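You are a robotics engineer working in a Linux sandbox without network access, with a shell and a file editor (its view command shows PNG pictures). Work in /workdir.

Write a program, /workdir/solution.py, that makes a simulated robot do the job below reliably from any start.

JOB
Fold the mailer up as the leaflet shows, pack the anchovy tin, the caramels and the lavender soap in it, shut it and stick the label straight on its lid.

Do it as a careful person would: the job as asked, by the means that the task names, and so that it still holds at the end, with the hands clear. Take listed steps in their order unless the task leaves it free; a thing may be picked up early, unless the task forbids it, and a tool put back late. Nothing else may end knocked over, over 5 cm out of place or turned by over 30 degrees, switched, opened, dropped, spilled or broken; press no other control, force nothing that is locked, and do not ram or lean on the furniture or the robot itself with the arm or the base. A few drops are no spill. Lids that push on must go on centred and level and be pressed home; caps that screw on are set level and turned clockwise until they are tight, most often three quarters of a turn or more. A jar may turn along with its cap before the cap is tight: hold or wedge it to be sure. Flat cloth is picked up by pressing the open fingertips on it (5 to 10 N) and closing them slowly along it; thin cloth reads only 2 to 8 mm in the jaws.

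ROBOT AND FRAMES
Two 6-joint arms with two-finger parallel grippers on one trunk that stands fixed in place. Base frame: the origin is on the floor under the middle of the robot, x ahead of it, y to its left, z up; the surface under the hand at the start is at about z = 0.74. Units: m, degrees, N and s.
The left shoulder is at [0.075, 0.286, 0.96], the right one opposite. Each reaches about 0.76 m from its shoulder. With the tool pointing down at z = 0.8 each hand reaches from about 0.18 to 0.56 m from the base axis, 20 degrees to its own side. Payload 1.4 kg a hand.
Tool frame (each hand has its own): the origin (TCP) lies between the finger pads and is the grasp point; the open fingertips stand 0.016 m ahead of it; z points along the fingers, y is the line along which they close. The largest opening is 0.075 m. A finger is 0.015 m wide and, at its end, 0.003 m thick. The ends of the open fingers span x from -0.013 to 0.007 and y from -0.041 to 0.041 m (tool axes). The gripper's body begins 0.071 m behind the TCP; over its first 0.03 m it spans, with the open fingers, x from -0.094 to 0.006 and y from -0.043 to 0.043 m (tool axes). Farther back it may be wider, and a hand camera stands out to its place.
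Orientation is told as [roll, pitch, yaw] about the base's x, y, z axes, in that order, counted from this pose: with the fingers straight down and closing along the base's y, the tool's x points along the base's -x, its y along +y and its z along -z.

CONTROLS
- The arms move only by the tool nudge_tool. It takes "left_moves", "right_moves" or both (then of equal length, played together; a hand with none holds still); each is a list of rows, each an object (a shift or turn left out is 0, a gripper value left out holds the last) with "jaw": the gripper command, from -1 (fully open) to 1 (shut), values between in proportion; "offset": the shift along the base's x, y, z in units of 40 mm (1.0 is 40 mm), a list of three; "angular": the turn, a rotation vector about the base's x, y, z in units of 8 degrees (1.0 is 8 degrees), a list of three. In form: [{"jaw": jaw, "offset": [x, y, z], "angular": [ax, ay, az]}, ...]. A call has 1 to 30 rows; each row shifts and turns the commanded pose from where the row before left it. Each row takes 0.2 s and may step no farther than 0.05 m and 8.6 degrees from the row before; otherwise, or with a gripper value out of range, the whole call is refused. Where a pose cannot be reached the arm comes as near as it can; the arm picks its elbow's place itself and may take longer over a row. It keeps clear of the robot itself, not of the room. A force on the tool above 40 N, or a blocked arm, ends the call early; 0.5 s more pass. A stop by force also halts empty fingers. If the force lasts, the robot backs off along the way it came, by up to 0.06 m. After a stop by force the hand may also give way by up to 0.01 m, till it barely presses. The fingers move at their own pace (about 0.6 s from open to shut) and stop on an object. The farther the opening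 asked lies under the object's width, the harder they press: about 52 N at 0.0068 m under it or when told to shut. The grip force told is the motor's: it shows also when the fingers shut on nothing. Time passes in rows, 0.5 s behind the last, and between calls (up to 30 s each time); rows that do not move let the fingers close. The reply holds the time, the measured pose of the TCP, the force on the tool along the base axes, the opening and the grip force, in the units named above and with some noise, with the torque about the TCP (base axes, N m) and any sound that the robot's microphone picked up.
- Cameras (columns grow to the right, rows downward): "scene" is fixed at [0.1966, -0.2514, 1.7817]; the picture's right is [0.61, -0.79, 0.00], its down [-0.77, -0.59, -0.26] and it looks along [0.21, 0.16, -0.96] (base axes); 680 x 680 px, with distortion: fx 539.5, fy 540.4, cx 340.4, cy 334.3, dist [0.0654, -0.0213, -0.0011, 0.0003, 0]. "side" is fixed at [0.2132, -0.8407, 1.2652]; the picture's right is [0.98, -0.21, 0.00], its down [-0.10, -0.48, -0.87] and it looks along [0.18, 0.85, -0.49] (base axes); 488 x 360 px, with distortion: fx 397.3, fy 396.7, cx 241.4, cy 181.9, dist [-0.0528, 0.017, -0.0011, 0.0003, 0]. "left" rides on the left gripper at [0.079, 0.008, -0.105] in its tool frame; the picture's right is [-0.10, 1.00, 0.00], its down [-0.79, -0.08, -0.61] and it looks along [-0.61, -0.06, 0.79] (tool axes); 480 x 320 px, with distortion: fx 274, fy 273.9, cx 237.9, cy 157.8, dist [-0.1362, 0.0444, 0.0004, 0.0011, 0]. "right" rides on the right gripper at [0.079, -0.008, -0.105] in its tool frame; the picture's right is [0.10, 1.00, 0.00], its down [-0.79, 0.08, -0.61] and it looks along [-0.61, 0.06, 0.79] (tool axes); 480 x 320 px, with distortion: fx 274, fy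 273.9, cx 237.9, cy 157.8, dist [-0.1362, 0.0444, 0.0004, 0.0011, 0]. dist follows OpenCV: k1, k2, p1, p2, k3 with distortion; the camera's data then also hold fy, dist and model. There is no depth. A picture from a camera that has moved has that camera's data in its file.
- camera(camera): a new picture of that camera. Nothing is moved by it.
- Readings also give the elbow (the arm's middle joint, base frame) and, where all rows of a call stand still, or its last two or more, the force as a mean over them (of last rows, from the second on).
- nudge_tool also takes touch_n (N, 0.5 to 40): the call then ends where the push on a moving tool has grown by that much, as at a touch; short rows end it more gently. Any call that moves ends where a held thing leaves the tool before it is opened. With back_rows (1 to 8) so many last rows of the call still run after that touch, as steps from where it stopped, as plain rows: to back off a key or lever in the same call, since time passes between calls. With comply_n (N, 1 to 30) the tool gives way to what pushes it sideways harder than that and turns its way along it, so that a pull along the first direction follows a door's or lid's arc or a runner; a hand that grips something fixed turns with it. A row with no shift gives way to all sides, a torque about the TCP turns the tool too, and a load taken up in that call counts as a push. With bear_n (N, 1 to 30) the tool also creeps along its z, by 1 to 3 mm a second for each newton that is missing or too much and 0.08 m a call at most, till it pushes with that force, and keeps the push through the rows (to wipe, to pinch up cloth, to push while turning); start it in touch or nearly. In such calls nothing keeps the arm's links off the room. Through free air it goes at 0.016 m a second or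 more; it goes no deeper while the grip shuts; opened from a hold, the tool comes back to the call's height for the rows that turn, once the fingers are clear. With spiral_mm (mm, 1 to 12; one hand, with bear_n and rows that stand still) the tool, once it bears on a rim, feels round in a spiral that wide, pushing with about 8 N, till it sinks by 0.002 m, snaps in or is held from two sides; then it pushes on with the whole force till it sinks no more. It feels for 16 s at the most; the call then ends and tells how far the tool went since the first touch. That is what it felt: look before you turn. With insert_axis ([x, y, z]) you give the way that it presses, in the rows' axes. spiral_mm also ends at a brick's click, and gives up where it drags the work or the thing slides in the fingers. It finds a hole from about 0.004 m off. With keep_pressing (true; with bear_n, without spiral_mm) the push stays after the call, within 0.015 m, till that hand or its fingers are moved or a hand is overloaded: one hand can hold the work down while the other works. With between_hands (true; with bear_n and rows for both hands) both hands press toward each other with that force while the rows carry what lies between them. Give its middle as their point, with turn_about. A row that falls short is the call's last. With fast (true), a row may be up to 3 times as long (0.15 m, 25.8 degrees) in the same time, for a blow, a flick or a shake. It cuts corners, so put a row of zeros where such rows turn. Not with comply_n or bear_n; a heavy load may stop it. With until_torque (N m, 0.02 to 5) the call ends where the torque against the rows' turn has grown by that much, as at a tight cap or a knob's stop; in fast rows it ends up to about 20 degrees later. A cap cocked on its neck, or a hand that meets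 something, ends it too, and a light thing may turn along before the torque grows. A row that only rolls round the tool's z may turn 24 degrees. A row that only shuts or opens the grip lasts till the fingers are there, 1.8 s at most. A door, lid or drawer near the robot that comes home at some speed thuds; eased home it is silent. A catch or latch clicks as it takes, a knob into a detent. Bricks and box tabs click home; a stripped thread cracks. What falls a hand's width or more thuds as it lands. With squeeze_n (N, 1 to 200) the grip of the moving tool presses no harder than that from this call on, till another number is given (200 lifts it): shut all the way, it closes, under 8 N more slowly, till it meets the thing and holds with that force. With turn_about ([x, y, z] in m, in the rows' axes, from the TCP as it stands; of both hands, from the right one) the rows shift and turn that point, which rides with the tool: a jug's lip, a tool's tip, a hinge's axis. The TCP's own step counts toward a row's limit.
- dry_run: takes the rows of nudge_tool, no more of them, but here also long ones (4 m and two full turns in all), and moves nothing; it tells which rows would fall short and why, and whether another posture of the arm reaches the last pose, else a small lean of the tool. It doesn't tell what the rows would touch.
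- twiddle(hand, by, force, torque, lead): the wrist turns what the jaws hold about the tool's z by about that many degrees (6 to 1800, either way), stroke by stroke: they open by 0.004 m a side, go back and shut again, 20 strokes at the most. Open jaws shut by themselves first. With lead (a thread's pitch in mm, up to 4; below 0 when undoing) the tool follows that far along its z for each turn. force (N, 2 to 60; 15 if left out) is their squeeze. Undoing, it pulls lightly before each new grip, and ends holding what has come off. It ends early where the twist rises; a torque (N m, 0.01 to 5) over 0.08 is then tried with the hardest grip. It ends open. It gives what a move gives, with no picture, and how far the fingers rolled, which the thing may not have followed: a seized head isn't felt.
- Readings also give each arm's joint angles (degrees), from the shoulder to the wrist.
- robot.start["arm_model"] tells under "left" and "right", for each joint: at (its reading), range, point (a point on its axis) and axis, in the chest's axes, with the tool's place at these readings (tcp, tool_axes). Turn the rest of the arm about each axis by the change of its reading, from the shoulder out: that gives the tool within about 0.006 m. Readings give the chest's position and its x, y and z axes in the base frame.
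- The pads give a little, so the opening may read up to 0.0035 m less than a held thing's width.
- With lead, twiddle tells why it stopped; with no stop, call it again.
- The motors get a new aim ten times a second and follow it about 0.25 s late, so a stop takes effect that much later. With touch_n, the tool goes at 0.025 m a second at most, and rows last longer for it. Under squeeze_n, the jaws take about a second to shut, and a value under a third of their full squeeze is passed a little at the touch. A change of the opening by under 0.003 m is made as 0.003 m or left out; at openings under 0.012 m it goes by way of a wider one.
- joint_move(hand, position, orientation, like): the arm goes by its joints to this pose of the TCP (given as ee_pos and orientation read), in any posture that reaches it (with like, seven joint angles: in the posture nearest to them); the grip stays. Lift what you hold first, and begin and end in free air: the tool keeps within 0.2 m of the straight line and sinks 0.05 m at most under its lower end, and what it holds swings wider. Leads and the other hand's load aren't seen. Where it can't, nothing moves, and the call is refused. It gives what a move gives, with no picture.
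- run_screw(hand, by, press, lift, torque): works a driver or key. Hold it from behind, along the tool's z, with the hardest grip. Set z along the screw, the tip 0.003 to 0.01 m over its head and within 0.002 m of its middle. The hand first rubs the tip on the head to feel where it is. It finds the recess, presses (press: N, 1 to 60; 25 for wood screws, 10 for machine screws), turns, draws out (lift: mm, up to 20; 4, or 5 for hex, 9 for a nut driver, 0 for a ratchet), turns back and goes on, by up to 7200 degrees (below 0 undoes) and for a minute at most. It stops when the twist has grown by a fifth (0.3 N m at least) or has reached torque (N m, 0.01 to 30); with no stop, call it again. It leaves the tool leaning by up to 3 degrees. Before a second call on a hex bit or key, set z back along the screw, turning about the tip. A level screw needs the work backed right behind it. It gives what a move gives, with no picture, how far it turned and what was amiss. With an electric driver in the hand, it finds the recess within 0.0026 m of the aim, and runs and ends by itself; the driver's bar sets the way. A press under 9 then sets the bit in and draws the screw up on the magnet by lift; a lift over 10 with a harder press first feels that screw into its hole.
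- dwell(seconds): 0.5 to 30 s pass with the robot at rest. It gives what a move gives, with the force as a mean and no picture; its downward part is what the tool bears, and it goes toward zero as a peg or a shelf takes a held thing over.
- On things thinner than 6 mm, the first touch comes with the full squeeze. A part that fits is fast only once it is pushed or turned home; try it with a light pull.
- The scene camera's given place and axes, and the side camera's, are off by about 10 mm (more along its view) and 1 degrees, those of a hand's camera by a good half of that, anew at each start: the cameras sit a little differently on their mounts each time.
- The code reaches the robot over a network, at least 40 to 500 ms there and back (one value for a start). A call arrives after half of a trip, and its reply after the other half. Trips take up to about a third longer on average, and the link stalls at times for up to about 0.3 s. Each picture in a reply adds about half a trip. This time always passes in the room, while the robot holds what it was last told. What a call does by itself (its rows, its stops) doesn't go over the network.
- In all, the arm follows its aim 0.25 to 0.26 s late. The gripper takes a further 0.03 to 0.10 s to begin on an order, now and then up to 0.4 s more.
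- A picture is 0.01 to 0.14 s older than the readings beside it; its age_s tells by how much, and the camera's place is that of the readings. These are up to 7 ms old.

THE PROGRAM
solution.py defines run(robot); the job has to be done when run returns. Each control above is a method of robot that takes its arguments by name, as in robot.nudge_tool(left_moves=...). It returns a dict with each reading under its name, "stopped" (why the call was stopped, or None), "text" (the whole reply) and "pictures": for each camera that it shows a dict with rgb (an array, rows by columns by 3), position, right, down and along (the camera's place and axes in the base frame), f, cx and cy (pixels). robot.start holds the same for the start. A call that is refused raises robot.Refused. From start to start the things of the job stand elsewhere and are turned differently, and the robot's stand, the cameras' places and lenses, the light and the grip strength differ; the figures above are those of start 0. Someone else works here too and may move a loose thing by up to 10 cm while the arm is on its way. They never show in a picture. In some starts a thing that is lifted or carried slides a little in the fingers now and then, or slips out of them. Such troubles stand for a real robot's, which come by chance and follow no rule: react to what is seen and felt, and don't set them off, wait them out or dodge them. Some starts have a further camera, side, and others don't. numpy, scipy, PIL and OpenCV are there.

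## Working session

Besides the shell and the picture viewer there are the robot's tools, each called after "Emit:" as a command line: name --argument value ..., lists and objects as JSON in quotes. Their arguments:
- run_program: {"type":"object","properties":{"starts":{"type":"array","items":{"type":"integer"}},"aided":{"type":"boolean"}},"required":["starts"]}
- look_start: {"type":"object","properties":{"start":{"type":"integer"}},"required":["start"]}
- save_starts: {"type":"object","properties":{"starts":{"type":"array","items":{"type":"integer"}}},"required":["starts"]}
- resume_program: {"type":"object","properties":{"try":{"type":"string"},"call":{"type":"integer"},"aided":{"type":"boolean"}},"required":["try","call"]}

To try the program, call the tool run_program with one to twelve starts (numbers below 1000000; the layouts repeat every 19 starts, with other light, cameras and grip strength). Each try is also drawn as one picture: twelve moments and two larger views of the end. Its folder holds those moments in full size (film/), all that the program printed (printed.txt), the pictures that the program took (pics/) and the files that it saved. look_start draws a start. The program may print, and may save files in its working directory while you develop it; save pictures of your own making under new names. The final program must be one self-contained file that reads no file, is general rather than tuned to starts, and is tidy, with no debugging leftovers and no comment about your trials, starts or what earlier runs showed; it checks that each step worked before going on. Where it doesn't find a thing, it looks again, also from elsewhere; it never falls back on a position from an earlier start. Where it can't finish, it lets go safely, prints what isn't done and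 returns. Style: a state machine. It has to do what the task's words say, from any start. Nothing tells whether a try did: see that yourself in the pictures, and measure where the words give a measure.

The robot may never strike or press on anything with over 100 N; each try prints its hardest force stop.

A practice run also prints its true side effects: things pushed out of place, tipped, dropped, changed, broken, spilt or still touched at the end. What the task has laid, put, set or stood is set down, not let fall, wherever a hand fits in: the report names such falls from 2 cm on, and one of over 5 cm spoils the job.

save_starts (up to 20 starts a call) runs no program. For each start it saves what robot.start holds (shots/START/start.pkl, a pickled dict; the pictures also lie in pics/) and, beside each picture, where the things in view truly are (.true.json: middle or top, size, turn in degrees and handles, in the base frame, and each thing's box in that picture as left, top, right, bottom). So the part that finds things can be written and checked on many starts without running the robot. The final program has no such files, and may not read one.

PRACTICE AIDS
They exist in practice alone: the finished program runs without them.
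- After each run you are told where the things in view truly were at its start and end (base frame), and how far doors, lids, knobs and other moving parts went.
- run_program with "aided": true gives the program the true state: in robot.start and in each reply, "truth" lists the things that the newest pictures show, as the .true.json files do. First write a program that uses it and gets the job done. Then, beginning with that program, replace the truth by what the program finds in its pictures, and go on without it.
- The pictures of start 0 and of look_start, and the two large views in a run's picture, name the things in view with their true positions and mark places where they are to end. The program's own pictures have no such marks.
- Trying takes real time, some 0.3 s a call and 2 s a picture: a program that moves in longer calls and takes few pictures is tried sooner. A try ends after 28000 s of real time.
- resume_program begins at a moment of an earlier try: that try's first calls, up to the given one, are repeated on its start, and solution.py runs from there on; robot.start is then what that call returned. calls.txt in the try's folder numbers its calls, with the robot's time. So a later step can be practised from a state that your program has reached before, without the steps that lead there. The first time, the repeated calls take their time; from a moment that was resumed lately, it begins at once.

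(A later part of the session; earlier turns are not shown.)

```bash
cd /workdir; cat src/c_room.py src/d_fold.py
```

```text
# ---------------------------------------------------------------- keeping clear

def arm_balls():
    """Balls that cover an arm: link, place, radius and which way the ball goes with the jaws."""
    balls = [(0, x, 0, 0.007, 0.05, 0) for x in (-0.2, -0.165, -0.125, -0.085, -0.045)]
    balls += [(0, -0.25, 0, -0.044, 0.066, 0), (1, -0.036, 0, 0.027, 0.047, 0), (1, 0.07, 0, -0.067, 0.031, 0),
              (1, 0.045, 0, -0.03, 0.035, 0), (1, 0.03, 0, -0.04, 0.03, 0), (1, 0.04, 0, -0.074, 0.033, 0),
              (2, 0, 0, -0.03, 0.03, 0), (3, -0.044, 0, -0.14, 0.031, 0), (3, -0.044, 0, -0.11, 0.031, 0),
              (3, 0.088, 0, -0.115, 0.025, 0), (3, 0.04, 0, -0.125, 0.012, 0)]
    pairs = [(1, 0, 0.012, 0, 0.033, 0), (3, -0.1, 0.034, -0.099, 0.013, 0), (3, -0.085, 0.035, -0.105, 0.016, 0),
             (3, -0.044, 0.04, -0.1, 0.014, 0)]
    pairs += [(3, x, y, -0.086, 0.015, 0) for x in (-0.08, -0.056, -0.032, -0.009) for y in (0.01, 0.029)]
    for z, thick in ((-0.06, 0.024), (-0.045, 0.017), (-0.03, 0.011), (-0.018, 0.008), (-0.008, 0.006), (0.002, 0.0045), (0.01, 0.0035)):
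        r = max(thick / 2, 0.003)
        back = np.interp(z, [-0.058, -0.03, 0.016], [-0.094, -0.047, -0.005]) + 1.3 * r
        count = int((0.007 - back) / max(1.5 * r, 0.008)) + 2
        pairs += [(3, x, thick - r, z, r, 1) for x in np.linspace(0.007 - r, min(back, 0.007 - r), count)]
    return np.array(balls + pairs + [(k, x, -y, z, r, -j) for k, x, y, z, r, j in pairs])


BALLS = arm_balls()
RADII = BALLS[:, 4]


def balls_at(arm, q, opening):
    T, points, axes = arm.chain(q)
    fore = points[3] - points[2]
    fore = turn(axes[3] * 0.24) @ unit(fore - axes[3] * (fore @ axes[3]))
    links = np.array([frame(points[3], np.c_[fore, axes[3], np.cross(fore, axes[3])]),
                      frame(points[3], np.c_[-axes[4], axes[3], np.cross(-axes[4], axes[3])]),
                      frame(points[5], np.c_[-axes[4], np.cross(axes[5], -axes[4]), axes[5]]), T])[BALLS[:, 0].astype(int)]
    local = BALLS[:, 1:4] + np.outer(BALLS[:, 5], [0, opening / 2, 0])
    return np.einsum("nij,nj->ni", links[:, :3, :3], local) + links[:, :3, 3]


def off_outline(points, outline):
    """How far points lie outside an outline, seen from above."""
    sides = np.roll(outline, -1, 0) - outline
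    v = points[:, None, :2] - outline
    along = np.clip((v * sides).sum(-1) / (sides * sides).sum(-1), 0, 1)
    distance = np.sqrt(((v - along[..., None] * sides) ** 2).sum(-1).min(1))
    crossed = ((v[..., 1] < 0) != (v[..., 1] < sides[:, 1])) & (v[..., 0] * abs(sides[:, 1]) < sides[:, 0] * abs(v[..., 1]) * np.sign(v[..., 1] * sides[:, 1]))
    return np.where(crossed.sum(1) % 2, 0.0, distance)


def rectangle(length, width):
    return np.array([(1, 1), (-1, 1), (-1, -1), (1, -1)]) * [length / 2, width / 2]


class Slab:
    """An outline with a thickness, standing on the x-y plane of a pose."""

    def __init__(self, pose, outline, thickness):
        self.pose, self.outline, self.thickness, self.back = pose, np.asarray(outline, float), thickness, inverse(pose)

    def distance(self, points):
        local = place(self.back, points)
        return np.hypot(off_outline(local, self.outline), np.maximum(0, abs(local[:, 2] - self.thickness / 2) - self.thickness / 2))


def off_robot(balls):
    """Room between balls and the robot's trunk and shoulders."""
    out = np.c_[balls[:, 0] - 0.16, np.maximum(balls[:, 2] - 0.865, 0.79 - balls[:, 2])]
    trunk = np.linalg.norm(np.maximum(out, 0), axis=1) + np.minimum(out.max(1), 0)
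    shoulder = np.linalg.norm(np.c_[balls[:, 0] - 0.065, abs(balls[:, 1]) - 0.3, np.maximum(balls[:, 2] - 0.96, 0)], axis=1) - 0.055
    return np.minimum(trunk, shoulder) - RADII


class Router:
    """Finds ways for one arm between slabs, the table, the robot and the other arm."""

    def __init__(self, hands, hand, slabs, opening, load=None):
        self.arm, self.slabs, self.opening, self.load = hands[hand], slabs, opening, load
        other = hands[OTHER[hand]]
        self.other = balls_at(other, other.goal_q, other.opening)

    def room(self, T, q):
        """The least room (m) that is left at a pose, with a degree of a joint counted as 3 mm; and the joints there."""
        q = self.arm.solve(T, q)
        room = (self.arm.room(q) - 2) * 0.003
        if room < 0:
            return room, q
        balls, radii = balls_at(self.arm, q, self.opening), RADII
        between = np.linalg.norm(balls[:, None] - self.other, axis=-1) - radii[:, None] - radii
        room = min(room, off_robot(balls).min() - 0.008, between.min() - 0.008, (balls[:, 2] - radii).min() - TABLE + 0.02)
        if self.load is not None:
            balls, radii = np.vstack([balls, place(T, self.load)]), np.r_[radii, [0.009] * len(self.load)]
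        return min([room] + [(slab.distance(balls) - radii).min() for slab in self.slabs]), q

    def along(self, poses, enough):
        """The least room on straight lines through the poses; the search ends where it is not enough."""
        least, q = 1.0, self.arm.goal_q
        for A, B in zip(poses, poses[1:]):
            for T in line(A, B, 0.025, 9.0):
                room, q = self.room(T, q)
                least = min(least, room)
                if least < enough:
                    return least
        return least

    def route(self, goal, margin=0.02):
        """Poses that lead to the goal."""
        start, s = self.arm.goal, SIDE[self.arm.name]
        last = self.room(goal, self.arm.middle)[0]
        if last < -0.01:
            raise Trouble(f"the {self.arm.name} hand has no room at {np.round(goal[:3, 3], 3)}")
        need = min(margin, self.room(start, self.arm.goal_q)[0] - 0.003, last - 0.003)
        ends = np.array([np.r_[place(T, TIP), attitude(T[:3, :3])] for T in (start, goal)])
        home = np.array([0.3, s * 0.28, TABLE + 0.13, 0, 12, 0])
        ways = [[], [np.r_[home[:3], ends[1, 3:]]], [np.r_[home[:3], ends[0, 3:]]], [home], list(ends + [0, 0, 0.05, 0, 0, 0])]
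        chance = np.random.default_rng(0)
        for k in range(150):
            count = 1 if k < 60 else 2
            middles = [ends[0] + (ends[1] - ends[0]) * (j + chance.uniform(0.1, 0.9)) / count for j in range(count)]
            ways.append([m + [-0.02, s * 0.04, 0.04, 0, 5, 0] + chance.normal(0, [0.05, 0.08, 0.04, 30, 12, 12]) for m in middles])
        best, most = None, -0.005
        for way in ways:
            poses = [tip_at(v[:3], aim(*v[3:])) for v in way] + [goal]
            room = self.along([start] + poses, most)
            if room > most:
                best, most = poses, room
            if most >= need:
                break
        if best is None:
            raise Trouble(f"the {self.arm.name} hand finds no way to {np.round(goal[:3, 3], 3)}")
        return best


# ---------------------------------------------------------------- folding

AHEAD, LEFT = np.array([1.0, 0.0, 0.0]), np.array([0.0, 1.0, 0.0])
SPINE = np.array([0.007, 0.0, 0.016])  # the end of the fingers' straight edge


PRY_OPENING = 0.075


def jaws_at(opening):
    return 1 - 2 * opening / 0.075


def pad(R, facing, opening=PRY_OPENING):
    """The inner corner of that fingertip whose pad faces the given way."""
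    return SPINE - np.array([0, opening / 2, 0]) * np.sign(R[:, 1] @ facing)


def sided(hand, yaw, ahead, leftward):
    """Tool axes as given for work on the left side, mirrored for the right."""
    return aim(SIDE[hand] * yaw, ahead, SIDE[hand] * leftward)


def on_panel(panel, angles, x, y, off=0.0):
    """Where a point of a panel's outer face lies, or a point this far off it."""
    return place(folded(angles)[panel], [x, y, -off])


def behind_edge(T, edge, R, tip, depth):
    """The tool pose in which a finger lies against an edge of the panel T and reaches behind it."""
    along = R[:, 2] - max(0.0, R[:, 2] @ T[:3, 2]) * T[:3, 2]
    return tip_at(place(T, edge) + depth * unit(along), R, tip)


class Folder:
    """The moves that fold the mailer; all places are in the mailer's frame."""

    def __init__(self, hands):
        self.hands = hands
        self.box = np.eye(4)
        self.angles = {}
        self.things = {}
        self.loads = {}

    def at(self, point, R, tip=TIP):
        return self.box @ tip_at(point, R, tip)

    def way(self, vector):
        return self.box[:3, :3] @ np.asarray(vector, float)

    def rise(self, hand, height):
        goal = self.hands[hand].goal
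        self.hands.go(hand, shifted(goal, UP * max(0.0, TABLE + height - place(goal, TIP)[2])))

    def slabs(self):
        """All that a hand has to keep clear of."""
        panels = folded(self.angles)
        raised = [name for name in PANELS if abs(panels[name][2, 2] - 1) + abs(panels[name][2, 3]) > 0.003]
        return [Slab(self.box @ panels[name], PANELS[name][3], CARD) for name in raised] + list(self.things.values())

    def router(self, hand, jaw=None):
        opening = self.hands[hand].opening if jaw is None else 0.075 * (1 - jaw) / 2
        return Router(self.hands, hand, self.slabs(), opening, self.loads.get(hand))

    def travel(self, hand, pose, height, jaw=None):
        """To a pose, by way of a height over the table."""
        self.rise(hand, height)
        above = shifted(pose, UP * max(0.0, TABLE + height - place(pose, TIP)[2]))
        self.hands.go(hand, *self.router(hand, jaw).route(above), pose, jaw=jaw, rest=1, free=True)

    def park(self, hand, height=0.12):
        s = SIDE[hand]
        self.travel(hand, tip_at([0.33, s * 0.25, TABLE + height], aim(0, 5, 0)), height)

    def hold(self, hand, x, y, R, force=20.0, height=0.08):
        """Press the mailer down with the shut fingers."""
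        self.travel(hand, self.at([x, y, 0.015], R), height, SHUT)
        self.bear(hand, x, y, R, force)

    def bear(self, hand, x, y, R, force):
        self.hands.go(hand, self.at([x, y, CARD], R), step=0.005, push=-3 * UP)
        self.hands.press(hand, -force * UP)

    def let_go(self, hand, height=0.08):
        """Ease the push, and draw the fingers back along their length."""
        arm = self.hands[hand]
        self.hands.press(hand, -2 * UP)
        here = arm.pose
        back = -here[:3, 2] / max(0.5, -here[2, 2])
        self.hands.go(hand, shifted(here, 0.012 * UP), step=0.006)
        self.hands.go(hand, shifted(here, 0.012 * UP + (height - 0.012) * back))

    def reach_edge(self, hand, edge, inward, R, force):
        """Set an open finger on the table beside a flat panel and push its pad against the cut edge.

        Gives the height at which the fingertip reads there.
        """
        arm, go = self.hands[hand], self.hands.go
        arm.contact = tip = pad(R, inward)
        go(hand, self.at(edge - 0.011 * inward + 0.008 * UP, R, tip), step=0.008, rest=1, free=True)
        go(hand, self.at(edge - 0.009 * inward, R, tip), step=0.003, push=-2.5 * UP, rest=1)
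        ground = np.clip(place(arm.pose, tip)[2] - TABLE, -0.003, 0.004)
        self.trace("down", hand, tip)
        go(hand, self.at(edge - 0.008 * inward + ground * UP, R, tip), push=-1.0 * UP)
        go(hand, self.at(edge + ground * UP, R, tip), step=0.002, push=self.way(3 * inward - 1.0 * UP))
        self.hands.press(hand, self.way(force * inward - 1.5 * UP))
        self.trace("edge", hand, tip)
        return ground

    def swing(self, hand, crease, goal, station, force=0.0, most=10.0, step=6.0, gain=150.0, rows=3):
        """Turn a crease to an angle; station(angle) gives the pose, the way the panel moves and a further push.

        The push that the crease needs is found on the way, from how far the fingertip trails.
        """
        arm, start = self.hands[hand], self.angles.get(crease, 0.0)
        marks = np.linspace(start, goal, int(abs(goal - start) / step) + 2)
        for last, mark in zip(marks, marks[1:]):
            poses, normals, pushes = zip(*[station(a) for a in np.linspace(last, mark, rows + 1)[1:]])
            self.angles[crease] = mark
            self.hands.follow({hand: [self.box @ T for T in poses]},
                              pushes={hand: [self.way(p + force * n) for p, n in zip(pushes, normals)]})
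            lag = (place(arm.goal, arm.contact) - place(arm.pose, arm.contact)) @ self.way(normals[-1])
            self.trace(f"swing {mark:.0f} force {force:.1f}", hand, arm.contact)
            force = np.clip(force + gain * lag, 0.0, most)
        return force

    def set_crease(self, hand, crease, station, force, seconds=8.0):
        """Hold a fold till it has set, and ease it back to where it will rest."""
        fold = self.angles[crease]
        self.hands.call("dwell", seconds=seconds)
        self.trace("held", hand, self.hands[hand].contact)
        rest = 0.62 * (fold - 5)
        angles = np.linspace(fold, rest - 4, int((fold - rest) / 6) + 2)[1:]
        poses, normals, _ = zip(*[station(a) for a in angles])
        self.angles[crease] = rest
        self.hands.follow({hand: [self.box @ T for T in poses]}, pushes={hand: [
            self.way(n) * force * max(0.0, (a - rest) / (fold - rest) - 0.3) for a, n in zip(angles, normals)]})
        self.trace("eased", hand, self.hands[hand].contact)

    def leave(self, hand, away, distance=0.04):
        """Move off a panel, and back along the fingers."""
        arm = self.hands[hand]
        off = shifted(arm.goal, self.way(away))
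        self.hands.go(hand, off, shifted(off, -distance * off[:3, 2]), step=0.015)
        arm.contact = TIP

    # ------------------------------------------------------------ front and back

    def crease_walls(self, back=72.0, front=70.0):
        """Crease the back wall by lifting all that lies before it, and the front wall on the way down."""
        edge, ground = np.array([-0.1208, -0.036, 0.0]), 0.0

        def prying(a):
            T, R = inverse(folded({"back": a})["back"]), aim(97, 5, 15)
            return tip_at(place(T, edge) + ground * UP, R, pad(R, AHEAD)), T[:3, 2], 8 * T[:3, 0]

        def resting(a):
            T, R = inverse(folded({"back": a})["back"]), aim(92, 24, 24)
            return behind_edge(T, edge, R, pad(R, AHEAD), 0.018), T[:3, 2], T[:3, 0] * np.interp(a, [20, 50], [2.5, 0])

        self.travel("right", self.box @ shifted(prying(0)[0], [-0.012, 0, 0.03]), 0.06, OPEN)
        self.hold("left", 0.092, 0.02, aim(-72, -5, -40), 20)
        self.look()
        self.lifted = True
        ground = self.reach_edge("right", edge, AHEAD, prying(0)[0][:3, :3], 8)
        self.hands.press("right", self.way(8 * AHEAD + 0.5 * UP), 3)
        self.swing("right", "back", 4, prying, 0.5, gain=0, step=4, rows=4)
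        self.swing("right", "back", 34, prying, 1.5, most=3, step=6, gain=50, rows=4)
        self.hands.call("dwell", seconds=3)
        self.swing("right", "back", 10, prying, 0.0, gain=0, step=12, rows=5)
        self.leave("right", [-0.012, 0, 0], 0.0)
        self.look()
        self.hands.go("right", self.box @ shifted(resting(8)[0], [-0.02, 0, 0]), step=0.01, rest=1, free=True)
        self.hands["right"].contact = pad(resting(8)[0][:3, :3], AHEAD)
        self.hands.go("right", self.box @ resting(8)[0], step=0.004, push=self.way(resting(8)[2]))
        self.angles["back"] = 8.0
        self.hands.press("left", -14 * UP)
        force = self.swing("right", "back", back, resting, 1.0, most=3, step=8, gain=50, rows=4)
        self.set_crease("right", "back", resting, force, 6)

        rest = self.angles["back"]
        self.let_go("left", 0.06)

        def on_floor(a):
            R = aim(np.interp(a, [10, 35], [-20, -65]), 0, -32)
            return self.at(place(inverse(folded({"back": a})["back"]), [0.015, 0.02, CARD + 0.001]), R)

        self.hands.go("left", shifted(on_floor(rest), 0.02 * UP), on_floor(rest), step=0.015, rest=1)
        self.trace("over", "left")
        down = np.linspace(rest, 7, 12)
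        self.hands.follow({"left": [on_floor(a) for a in down], "right": [self.box @ resting(a - 1)[0] for a in down]})
        self.trace("tipped", "right", self.hands["right"].contact)
        self.lifted, self.angles["front"] = False, 20.0
        station = self.front_station(edge[1])
        pose, normal, push = station(20)
        self.hands.follow({"left": line(on_floor(7), on_floor(0), 0.0012), "right": [self.box @ pose] * 5},
                          pushes={"left": -22 * UP, "right": self.way(push + 2 * normal)})
        self.trace("pressed", "right", self.hands["right"].contact)
        self.swing("right", "front", 40, station, 2.5, most=8, step=5, gain=150)
        self.hands.press("left", -15 * UP)
        force = self.swing("right", "front", front, station, 2.5, most=5, step=8, gain=100)
        self.set_crease("right", "front", station, force, 5)
        self.leave("right", [-0.008, 0, 0], 0.03)
        self.let_go("left")

    def front_station(self, y, along=3.0, opening=PRY_OPENING):
        def station(a):
            T = folded({"front": a})["front"]
            R = aim(92, np.interp(a, [60, 110, 150], [24, 5, 0]), 24)
            return (behind_edge(T, [-0.1208, y, 0], R, pad(R, AHEAD, opening), 0.015), T[:3, 2],
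                    T[:3, 0] * np.interp(a, [25, 55], [along, 0]))
        return station

    def overfold_front(self, fold):
        station = self.front_station(-0.06, 1.5, 0.04)
        rest = self.angles["front"]
        self.hold("left", 0.015, 0.075, aim(-50, 0, -35), 18, 0.10)
        start = self.box @ shifted(station(rest)[0], [-0.012, 0, 0])
        self.travel("right", start, 0.09, jaws_at(0.04))
        self.hands["right"].contact = pad(station(rest)[0][:3, :3], AHEAD, 0.04)
        force = self.swing("right", "front", fold, station, 1.0, most=5, step=10, gain=100)
        self.set_crease("right", "front", station, force)
        self.leave("right", [-0.012, 0, 0])
        self.let_go("left")

    def overfold_back(self, fold):
        """Push the back wall over by the left wing of the lid."""
        def station(a):
            T = folded({"back": a})["back"]
            R = aim(30, np.interp(a, [45, 80], [16, 3]), np.interp(a, [60, 110], [-58, -45]))
            return behind_edge(T, [0.185, 0.14, 0], R, SPINE, np.interp(a, [35, 60], [0.016, 0.025])), T[:3, 2], np.zeros(3)

        rest = self.angles["back"]
        self.hands.go("left", tip_at([0.33, 0.25, TABLE + 0.1], aim(0, 10, -20)))
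        if fold < 110:
            self.hold("right", -0.025, -0.045, aim(90, 16, 28), 15, 0.10)
        else:
            self.hold("right", -0.016, -0.15, aim(-30, 2, 39), 20, 0.10)
        start = station(rest - 6)[0]
        self.hands.go("left", self.box @ shifted(start, 0.045 * LEFT), jaw=SHUT)
        self.hands.go("left", self.box @ start, step=0.015, rest=1, free=True)
        self.trace("behind", "left", SPINE)
        self.hands["left"].contact = SPINE
        force = self.swing("left", "back", fold, station, 0.5, most=3, step=8, gain=60)
        self.set_crease("left", "back", station, force)
        pose, normal, _ = station(self.angles["back"] - 6)
        self.hands.go("left", self.box @ tip_at(place(pose, TIP) + 0.05 * LEFT, aim(30, 16, -50)))
        self.hands["left"].contact = TIP
        self.let_go("right")

    # ------------------------------------------------------------ ears

    def fold_ear(self, hand, end, fold):
        """Push an ear round low down, where the push hardly moves its wall."""
        s, ear, helper = SIDE[hand], f"{hand} {end} ear", OTHER[hand]
        x, spot, lean, swings = {
            "front": (-0.075, (0.018, -0.035), (120, 2, 26), [(58, 20, -13), (60, 16, -18), (50, 16, -17)]),
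            "back": (0.075, (-0.036, -0.036), (80, -5, 34), [(40, -12, -30), (52, 12, -31), (62, 20, -29)]),
        }[end]

        def station(a):
            T = folded({**self.angles, ear: a})[ear]
            R = sided(hand, *[np.interp(a, [0, 70, 145], k) for k in zip(*swings)])
            return tip_at(place(T, [x, s * 0.138, -0.005]), R), T[:3, 2], np.zeros(3)

        self.park(hand)
        self.hold(helper, spot[0], s * spot[1], sided(hand, *lean), 22, 0.10)
        start = self.box @ station(self.angles.get(ear, 0.0) - 18)[0]
        self.travel(hand, shifted(start, self.way([0, 0.04 * s, 0.02])), 0.05, SHUT)
        self.hands.go(hand, start, step=0.012, rest=1, free=True)
        force = self.swing(hand, ear, fold, station, 0.7, most=3, step=10, gain=80)
        self.set_crease(hand, ear, station, min(force, 1.2))
        self.leave(hand, -0.012 * station(self.angles[ear])[1], 0.08)
        self.let_go(helper, 0.10)

    # ------------------------------------------------------------ sides

    def bend_side(self, hand, outer, roll):
        """Take a side strip to be bent so; gives the pose of its inner wall."""
        self.angles.update({hand + " outer": outer, hand + " top": roll / 2, hand + " inner": roll / 2})
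        return folded(self.angles)[hand + " inner"]

    def hold_floor(self, hand, force=22.0):
        self.hold(hand, 0.0, SIDE[hand] * 0.035, sided(hand, -100, 9, -25), force, 0.10)

    def pry_side(self, hand):
        s, ground = SIDE[hand], 0.0
        edge, inward, R = np.array([-0.014, s * 0.227, 0.0]), -s * LEFT, sided(hand, 4, 21, -5)

        def prying(a):
            end = place(self.bend_side(hand, 1, a), edge)
            chord = unit(np.array([edge[0], s * 0.0983, 0]) - end)
            return (tip_at(end + ground * UP, R, pad(R, inward)), s * np.cross(chord, AHEAD),
                    chord * np.interp(a, [30, 50], [9, 7]))

        self.travel(hand, self.box @ shifted(prying(0)[0], -0.012 * inward + 0.03 * UP), 0.06, OPEN)
        ground = self.reach_edge(hand, edge, inward, R, 9)
        self.hands.press(hand, self.way(9 * inward + 0.5 * UP), 3)
        self.angles["pry"] = 0.0
        self.swing(hand, "pry", 6, prying, 0.5, gain=0, step=7, rows=4)
        self.swing(hand, "pry", 44, prying, 1.5, most=3, step=8, gain=50, rows=4)
        self.hands.call("dwell", seconds=3)
        self.swing(hand, "pry", 20, prying, 0.0, gain=0, step=15, rows=5)
        self.leave(hand, -0.015 * inward, 0.0)

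    def crease_side(self, hand):
        """Get a finger under the raised end of a strip, pinch it, and crease its outer wall."""
        s, arm = SIDE[hand], self.hands[hand]
        edge, inward, opening = np.array([-0.005, s * 0.227, 0.0]), -s * LEFT, 0.05
        outer, start = self.angles[hand + " outer"], self.angles[hand + " top"] + self.angles[hand + " inner"]

        def under(k):
            T = self.bend_side(hand, outer + k * (18 - outer), start + k * (24 - start))
            R = sided(hand, 0, 15, np.interp(k, [0, 1], [-32, -42]))
            depth = min(0.03, (place(T, edge)[2] - 0.003) / -R[2, 2])
            return behind_edge(T, edge, R, pad(R, inward, opening), depth), T[:3, 2], -s * T[:3, 1] * 1.0

        def pinched(outer, roll):
            T = self.bend_side(hand, outer, roll)
            R = T[:3, :3] @ rx(-s * 90) @ aim(0, 20, 0)
            return self.box @ tip_at(place(T, [-0.002, s * 0.197, CARD / 2]), R)

        first = under(0)[0]
        self.hands.go(hand, self.box @ shifted(first, -0.025 * inward + 0.002 * UP), step=0.01, jaw=jaws_at(opening), rest=1, free=True)
        arm.contact = pad(first[:3, :3], inward, opening)
        self.hands.go(hand, self.box @ first, step=0.005, push=self.way(1.5 * inward))
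        self.trace("under", hand, arm.contact)
        for k in (0.33, 0.66, 1.0):
            pose, normal, push = under(k)
            self.hands.go(hand, self.box @ pose, step=0.006, push=self.way(push + 1.2 * normal))
            self.trace("lifted", hand, arm.contact)
        arm.contact = TIP
        self.hands.go(hand, pinched(25, 27), step=0.004, jaw=SHUT, squeeze_n=20, rest=4)
        self.trace(f"pinched {arm.opening}", hand)
        for stops in (np.linspace((25, 27), (55, 16), 8), np.linspace((55, 16), (86, 8), 8)):
            self.hands.follow({hand: [pinched(*a) for a in stops[1:]]}, pushes={hand: self.way(1.5 * inward)})
            self.trace("raised", hand)
        self.hands.call("dwell", seconds=6)
        self.trace("held", hand)
        self.hands.follow({hand: [pinched(*a) for a in np.linspace((86, 8), (50, 16), 8)[1:]]})
        self.hands.grip(hand, jaws_at(0.03), squeeze_n=200)
        self.leave(hand, np.zeros(3), 0.05)

    def straddle(self, hand, stops):
        """Lead two open fingertips along stops: each one's place outward and up (mm), then the push (N)."""
        s = SIDE[hand]

        def station(stop):
            lead, trail = np.array([[-8, s * stop[0], stop[1]], [-8, s * stop[2], stop[3]]]) / 1000
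            R = rx(-s * np.degrees(np.arctan2(stop[1] - stop[3], stop[2] - stop[0]))) @ aim(0, 24, 0)
            return (self.at((lead + trail) / 2, R), jaws_at(min(0.075, np.linalg.norm(lead - trail))),
                    self.way([0, s * stop[4], stop[5]]))

        if len(stops) == 1:
            return station(stops[0])[0]
        for last, stop in zip(stops, stops[1:]):
            poses, jaws, pushes = zip(*[station(k) for k in np.linspace(last, stop, 5)[1:]])
            self.hands.follow({hand: poses}, {hand: jaws}, pushes={hand: pushes}, squeeze_n=25)
            self.trace(f"rolled {stop[:4]} {self.hands[hand].opening} {self.hands.reply[hand + '_grip_force']}", hand)

    def roll_side(self, hand):
        """One open finger turns the inner wall over while the other backs the outer wall."""
        stops = [[178, 80, 231, 27, 0, 0], [155, 92, 208, 39, -0.5, 0.2], [120, 106, 173, 53, -1, 0.2],
                 [86, 109, 137, 54, -1.5, -0.6], [68, 100, 118, 47, -1.5, -1.8], [59, 86, 107, 45, -1, -2.3],
                 [57, 72, 102, 44, -0.5, -2.5], [54, 58, 101, 40, 0, -2.5]]
        first = self.straddle(hand, stops[:1])
        self.hands.go(hand, shifted(first, self.way([0, SIDE[hand] * 0.035, 0.02])), first, jaw=OPEN, rest=1, free=True)
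        self.straddle(hand, stops)

    def draw_ears(self, hand):
        """Lay the open fingers across two ears and close them: that pulls the front and the back upright."""
        s, R, edge = SIDE[hand], sided(hand, 90, 0, -46), np.array([-0.016, 0, 0.004])
        heights, openings = np.linspace(0.064, 0.053, 11), np.linspace(0.072, 0.032, 11)
        over = [self.at([0, s * 0.099, z], R, edge) for z in heights]
        self.hands[hand].contact = edge
        self.travel(hand, self.at([-0.03, s * 0.11, 0.11], sided(hand, 0, 22, -30)), 0.11)
        self.travel(hand, shifted(over[0], 0.012 * UP), 0.10, jaws_at(openings[0]))
        self.hands.go(hand, over[0], step=0.004, push=-2 * UP)
        self.hands.press(hand, -7 * UP)
        self.trace("on ears", hand, edge)
        self.hands.follow({hand: over[1:]}, {hand: jaws_at(openings[1:])}, rest=2, pushes={hand: -12 * UP})
        self.trace("drawn", hand, edge)

    def lock_side(self, hand):
        """Pinch the double wall lightly and let the pads slide down it: that draws the tabs into their slots."""
        s = SIDE[hand]

        def astride(y, z):
            return self.at([-0.008, s * y, z], aim(0, 24, 0))

        self.straddle(hand, [[54, 58, 101, 40, 0, -2.5], [58, 43, 101, 34, 0, -2.5], [63, 31, 101, 27, 0, -3], [73, 24, 101, 23, 0, -2]])
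        self.hands.heard = ""
        for opening, push in ((0.009, 15), (0.0085, 18), (0.009, 18)):
            self.hands.go(hand, astride(0.095, 0.024), step=0.002, jaw=jaws_at(opening), rest=4, squeeze_n=200)
            self.trace(f"pinched {self.hands[hand].opening}", hand)
            self.hands.press(hand, -push * UP, 4)
            self.hands.go(hand, astride(0.095, 0.012), step=0.002, push=-push * UP, rest=2)
            self.trace("slid", hand)
            self.hands.press(hand, 0 * UP)
            self.hands.go(hand, astride(0.092, 0.016), jaw=jaws_at(0.02), rest=2)
            if self.hands.heard.count("click") >= 2:
                break
            self.hands.go(hand, astride(0.09, 0.024), rest=1)
        self.hands.grip(hand, jaws_at(0.035))
        self.hands.go(hand, self.at([-0.02, s * 0.092, 0.085], aim(0, 24, 0)))

    def press_home(self, hand, force=25.0):
        s, R, edge = SIDE[hand], sided(hand, 90, 0, -44), np.array([-0.016, 0, 0.004])
        self.hands[hand].contact = edge
        self.travel(hand, self.at([-0.03, s * 0.11, 0.11], sided(hand, 0, 22, -30)), 0.11, SHUT)
        self.travel(hand, self.at([0, s * 0.092, 0.08], R, edge), 0.10)
        self.hands.go(hand, self.at([0, s * 0.092, 0.067], R, edge), step=0.004, push=-2 * UP)
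        for k in (0.4, 0.7, 1.0):
            self.hands.press(hand, -force * k * UP, 4)
            self.trace("home", hand, edge)

    def lift_off(self, hand):
        """Take the fingers off the top of a side."""
        self.hands.press(hand, -2 * UP, 4)
        self.hands.go(hand, shifted(self.hands[hand].goal, 0.03 * UP), step=0.008)
        self.hands[hand].contact = TIP
        self.hands.go(hand, self.at([-0.03, SIDE[hand] * 0.13, 0.11], sided(hand, 0, 22, -30)))

    lifted = False

    def look(self):
        pass

    def trace(self, text, hand=None, tip=TIP):
        pass
```

```bash
cd /workdir; cat src/e_pack.py dev/aid.py dev/devrun.py dev/dry.py dev/t6.py
```

```text
# ---------------------------------------------------------------- the goods

GOODS = {
    "anchovy tin": {"size": (0.092, 0.048, 0.018), "hand": "left", "bed": 0.054, "lean": 10},
    "caramels": {"size": (0.085, 0.042, 0.018), "hand": "left", "bed": -0.057, "lean": -10},
    "lavender soap": {"size": (0.062, 0.040, 0.018), "hand": "right", "bed": -0.003, "lean": 0},
}
GRASP = tip_at([-0.003, 0, 0.006], aim(0, 28, 0))  # the tool in the frame of a thing that it holds


class Packer(Folder):
    """The moves that carry the goods."""

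    def pick(self, name, pose):
        hand, (length, width, _) = GOODS[name]["hand"], GOODS[name]["size"]
        arm, router = self.hands[hand], self.router(hand, OPEN)
        tool = max((pose @ frame(R=rz(flip)) @ GRASP for flip in (0, 180)), key=lambda T: router.room(T, arm.middle)[0])
        self.travel(hand, shifted(tool, 0.03 * UP), 0.09, OPEN)
        self.hands.go(hand, tool, step=0.008, rest=1, free=True)
        self.hands.settle(hand)
        self.hands.grip(hand, SHUT, squeeze_n=14)
        self.trace(f"gripped {arm.opening} {self.hands.reply[hand + '_grip_force']}", hand)
        self.loads[hand] = place(inverse(GRASP), np.c_[rectangle(length - 0.012, width - 0.012), [0.009] * 4])
        self.rise(hand, 0.09)

    def put(self, name, pose, lean=0.0):
        """Set a thing down; with a lean, its one long edge comes first."""
        hand, width = GOODS[name]["hand"], GOODS[name]["size"][1]
        arm, tool = self.hands[hand], pose @ frame(UP * width / 2 * np.sin(np.radians(abs(lean))), rx(lean)) @ GRASP
        self.travel(hand, shifted(tool, 0.008 * UP), 0.095)
        self.hands.settle(hand)
        self.hands.go(hand, tool, step=0.003, push=-1.5 * UP, rest=1)
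        self.trace(f"set {arm.opening}", hand)
        self.hands.grip(hand, jaws_at(width + 0.005), squeeze_n=200)
        del self.loads[hand]
        self.hands.go(hand, shifted(tool, pose[:3, :3] @ rx(lean) @ (0.025 * UP)), step=0.007)
        self.rise(hand, 0.09)

    def pack(self, name, pose):
        self.pick(name, pose)
        self.put(name, self.box @ frame([0.004, GOODS[name]["bed"], CARD]), GOODS[name]["lean"])
from devrun import *
from sol import *
NAMES={'mailer front wall':'front','mailer back wall':'back','mailer lid':'lid','mailer tuck flap':'tuck'}
for h in HANDS:
    NAMES.update({f'mailer {h} front ear':f'{h} front ear',f'mailer {h} back ear':f'{h} back ear',f'mailer {h} lid wing':f'{h} wing',f'mailer {h} outer wall':f'{h} outer',f'mailer {h} wall top':f'{h} top',f'mailer {h} inner wall':f'{h} inner'})
QUIET=[False]
def _trace(self,text,hand=None,tip=TIP):
    spy=self.hands.robot;s=''
    if QUIET[0] and text.split()[0] in ('swing','down','edge','lifted','under','eased','behind','over','tipped','pressed') and not (text.startswith('swing') and np.linalg.norm(place(self.hands[hand].goal,tip)-place(self.hands[hand].pose,tip))>0.018): return
    if text=='held':
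        for c in ('side','scene'): self.hands.picture(c)
    if hand:
        a=self.hands[hand];I=inverse(self.box)
        s=f"{hand[0]} {place(I@a.pose,tip)*1e3} miss {(place(I@a.goal,tip)-place(I@a.pose,tip))*1e3} felt {I[:3,:3]@a.felt()}"
    print(f"[{spy.n}] {text} {s} | {spy.angles()} | {spy.box()}")
Folder.trace=_trace
def see(f,cams=('scene','side')):
    spy=f.hands.robot
    for c in cams: f.hands.picture(c)
    m=spy.truth['mailer'];f.box=on_table(*m['centre'][:2],m['yaw']+90)
    f.angles={NAMES[n]:t['now'] for n,t in spy.truth.items() if n in NAMES};f.trace('see')
def resume(robot,run,n):
    o=restore(run,n);spy=Spy(robot,n)
    f,tr=o if isinstance(o,tuple) else (Folder(o),{})
    f.__class__=TOP();[f.__dict__.setdefault(k,v) for k,v in TOP()(f.hands).__dict__.items()];f.hands.robot=spy;spy.truth={**tr,**spy.truth}
    return f,f.hands,spy
def keep(f): snap((f,f.hands.robot.truth),f.hands)
def _look(self):
    keep_=dict(self.angles);see(self);self.angles={**keep_,**self.angles}
Folder.look=_look
def thing(f,name):
    t=f.hands.robot.truth[name];return on_table(*t['centre'][:2],t['yaw'])
def tell(f):
    for n in GOODS:
        t=f.hands.robot.truth[n];print('  ',n,place(inverse(f.box),t['centre'])*1e3,'yaw %.0f'%wrap(t['yaw']-heading(f.box),180),'tilt',t['tilt'],'' if n in f.hands.robot.fresh else '?')
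"""Development harness: loads src/*.py into one namespace, logs calls, snapshots for resuming."""
import glob, pickle, sys, types, os, numpy as np
def load_src():
    if 'sol' in sys.modules: return sys.modules['sol']
    m=types.ModuleType('sol');sys.modules['sol']=m
    for f in sorted(glob.glob('/workdir/src/*.py')):
        exec(compile(open(f).read(),f,'exec'),m.__dict__)
    return m
S=load_src()
np.set_printoptions(precision=1,suppress=True,linewidth=200)
class Spy:
    """Wraps the robot: counts calls, keeps truth, logs."""
    def __init__(s,robot,n=0):
        s._r=robot;s.start=robot.start;s.Refused=robot.Refused;s.n=n;s.log=[];s.truth={t['name']:t for t in robot.start.get('truth',[])};s.fresh=set(s.truth);s.hook=None
    def __getattr__(s,name):
        def f(**kw):
            r=getattr(s._r,name)(**kw);s.n+=1
            for t in r.get('truth',[]): s.truth[t['name']]=t
            s.fresh={t['name'] for t in r.get('truth',[])}
            for t in r.get('truth',[]):
                w=t['name'].split()
                if w[-1]=='ear' and f'mailer {w[2]} wall' not in s.fresh and f'mailer {w[2]} wall' in s.truth and abs(t['axis'][2])>0.3:
                    a=np.array(t['axis'])*np.sign(t['axis'][2]);n=f'mailer {w[2]} wall';y=np.radians(s.truth['mailer']['yaw']+90)
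                    s.truth[n]={**s.truth[n],'now':np.degrees(np.arctan2(a[2],(a[0]*np.cos(y)+a[1]*np.sin(y))*(1 if w[2]=='back' else -1)))};s.fresh.add(n)
            s.log.append(dict(n=s.n,name=name,kw=kw,r=r,extra=s.hook() if s.hook else None))
            if r.get('stopped'): print(f'   [{s.n}] STOPPED',r['stopped'])
            for l in r['text'].split('\n'):
                if l.split(':')[0] in ('sound','heard','sounds','note') or 'short' in l: print(f'   [{s.n}] >>',l[:200])
            return r
        return f
    def angles(s):
        ab=lambda n:''.join(w[0] for w in n.split()[1:]).upper()
        return ' '.join(f"{ab(n)}={t['now']:.0f}{'' if n in s.fresh else '?'}" for n,t in sorted(s.truth.items()) if 'now' in t and abs(t['now'])>2.5)
    def box(s):
        m=s.truth.get('mailer');return m and '%.0f %.0f %.0f y%.0f t%.0f'%(*np.array(m['centre'])*1e3,m['yaw']+90,m['tilt'])
    def save(s): pickle.dump(s.log,open('log.pkl','wb'))
def snap(obj,hands):
    spy=hands.robot;hands.robot=None
    pickle.dump(obj,open(f'ctx_{spy.n}.pkl','wb'));hands.robot=spy
    print(f'--- snapshot at call {spy.n}')
def restore(run,n):
    return pickle.load(open(glob.glob(f'/workdir/runs/{run:03d}_*')[0]+f'/ctx_{n}.pkl','rb'))
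def show(hs,h,msg='',B=None):
    a=hs[h];B=np.eye(4) if B is None else B
    tip=S.place(S.inverse(B),a.tip)*1e3;m=a.miss()
    print(f"[{hs.robot.n}] {msg} {h[0]} tip {tip} miss {B[:3,:3].T@m[:3]*1e3} felt {B[:3,:3].T@a.felt()} | {hs.robot.angles()} | {hs.robot.box()}")
def TOP():
    c=S.Folder
    while c.__subclasses__(): c=c.__subclasses__()[0]
    return c
"""Runs Folder moves offline and reports the least clearances, line by line of the source."""
from check import *
import inspect,copy
class Dry(Hands):
    def __init__(s,f=None):
        s.arms={h:copy.deepcopy(ARM[h]) for h in HANDS};s.log={};s.f=f;s.reply={'left_grip_force':0,'right_grip_force':0};s.heard='';s.jaw={h:0.075 for h in HANDS};s.things=[]
        for h in HANDS:
            a=s.arms[h];a.q=a.solve(tip_at([0.33,SIDE[h]*0.25,TABLE+0.12],aim(0,5,0)),SEED[h]);a.read_pose=a.chain(a.q)[0];a.restart()
    def call(s,*a,**k): return {'stopped':None,'text':''}
    def send(s,*a,**k): pass
    def picture(s,c): pass
    def settle(s,*a,**k): pass
    def grip(s,hand,jaw,**k): s.jaw[hand]=s[hand].opening=(1-jaw)/2*0.075
    def follow(s,paths,jaws=None,rest=0,pushes=None,**k):
        st=[x for x in inspect.stack(0)[1:] if x.function not in ('go','press','<module>')]
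        where='/'.join(f'{x.function}:{x.lineno}' if i==0 else x.function for i,x in enumerate(st[::-1]) if '/src/' in x.filename or True)
        st=[x for x in st[::-1] if '/src/' in x.filename];where='/'.join(f'{x.function}:{x.lineno}' for x in st[:1])+''.join('/'+x.function for x in st[1:2])
        for h,j in (jaws or {}).items():
            if j is not None: s.grip(h,np.mean(j))
        n=max(len(p) for p in paths.values());P={}
        for h,p in paths.items():
            u=(pushes or {}).get(h);u=np.zeros(3) if u is None else np.asarray(u,float);P[h]=u if u.ndim==2 else np.linspace(s[h].push,u,len(p)+1)[1:]
        for k in range(n):
            for h,p in paths.items():
                if k<len(p):
                    a=s[h];q=a.solve(p[k],a.goal_q);a.goal=p[k];a.push=P[h][k]
                    if q is not None and a.room(q)>-15: a.goal_q=a.q=q
                    else: s.note(where,h[0]+' room',-90,'')
            s.check(where,paths)
    def note(s,where,k,v,w):
        d=s.log.setdefault(where,{})
        if k not in d or v<d[k][0]: d[k]=(v,w)
    def check(s,where,moving):
        f=s.f;S={};C={};B=f.box@(inverse(folded(f.angles)['back']) if f.lifted else np.eye(4));F=folded(f.angles)
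        for h in HANDS:
            a=s[h];q=a.q;qc=q+a.levers(q).T@a.push/STIFFNESS;S[h]=spheres(h,q,s.jaw[h]);C[h]=spheres(h,qc,s.jaw[h])
            if h in moving:
                s.note(where,h[0]+' room',min(a.room(q),a.room(qc)+5),'j%d'%np.minimum(q-a.limits[:,0],a.limits[:,1]-q).argmin())
                b=np.minimum(body(S[h]),body(C[h]));s.note(where,h[0]+' robot',b.min()*1e3,NAME[b.argmin()])
                t=np.where((NAME=='tip')|(NAME=='finger'),1,S[h][:,2]-TABLE-RAD);s.note(where,h[0]+' table',t.min()*1e3,NAME[t.argmin()])
            for n,d in panel_gaps(S[h],B,f.angles).items():
                T=B@F[n]
                if abs(T[2,2]-1)<1e-6 and abs(T[2,3]-TABLE)<1e-6: continue
                for kind,m in (('card',NAME!='tip'),('tip',NAME=='tip')):
                    e=np.where(m,d,1);s.note(where,f'{h[0]} {kind}',e.min()*1e3,f'{NAME[e.argmin()]}/{n}')
        d=np.min([np.linalg.norm(X['left'][:,None]-Y['right'][None],axis=-1) for X in (S,C) for Y in (S,C)],0)-RAD[:,None]-RAD;a,b=np.unravel_index(d.argmin(),d.shape)
        s.note(where,'hands',d.min()*1e3,f'{NAME[a]}/{NAME[b]}')
    def report(s,lim=dict(room=12,robot=25,table=24,card=8,hands=30,tip=-99)):
        seen=set()
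        for w,d in s.log.items():
            t=[f'{k} {v:.0f} {n}' for k,(v,n) in d.items() if v<lim[k.split()[-1]]];t=[x for x in t if x not in seen];seen|=set(t)
            if t: print(' ',w,'|',' | '.join(t))
        s.log={}
def dry(x,y,yaw,angles=None):
    hs=Dry();f=hs.f=TOP()(hs);f.box=on_table(x,y,yaw);f.angles=dict(angles or {});print('box',x,y,yaw);return f,hs
from dry import *
A={'front':88,'back':88,**{f'{h} {e}':90 for h in HANDS for e in('front ear','back ear','outer','top','inner')}}
for pose in ((0.381,-0.012,-6),(0.378,0,4)):
    f,hs=dry(*pose,A)
    f.pack('anchovy tin',on_table(.393,.273,-74));f.pack('caramels',on_table(.53,.2,107));f.park('left');f.pack('lavender soap',on_table(.326,-.37,77));hs.report()
```

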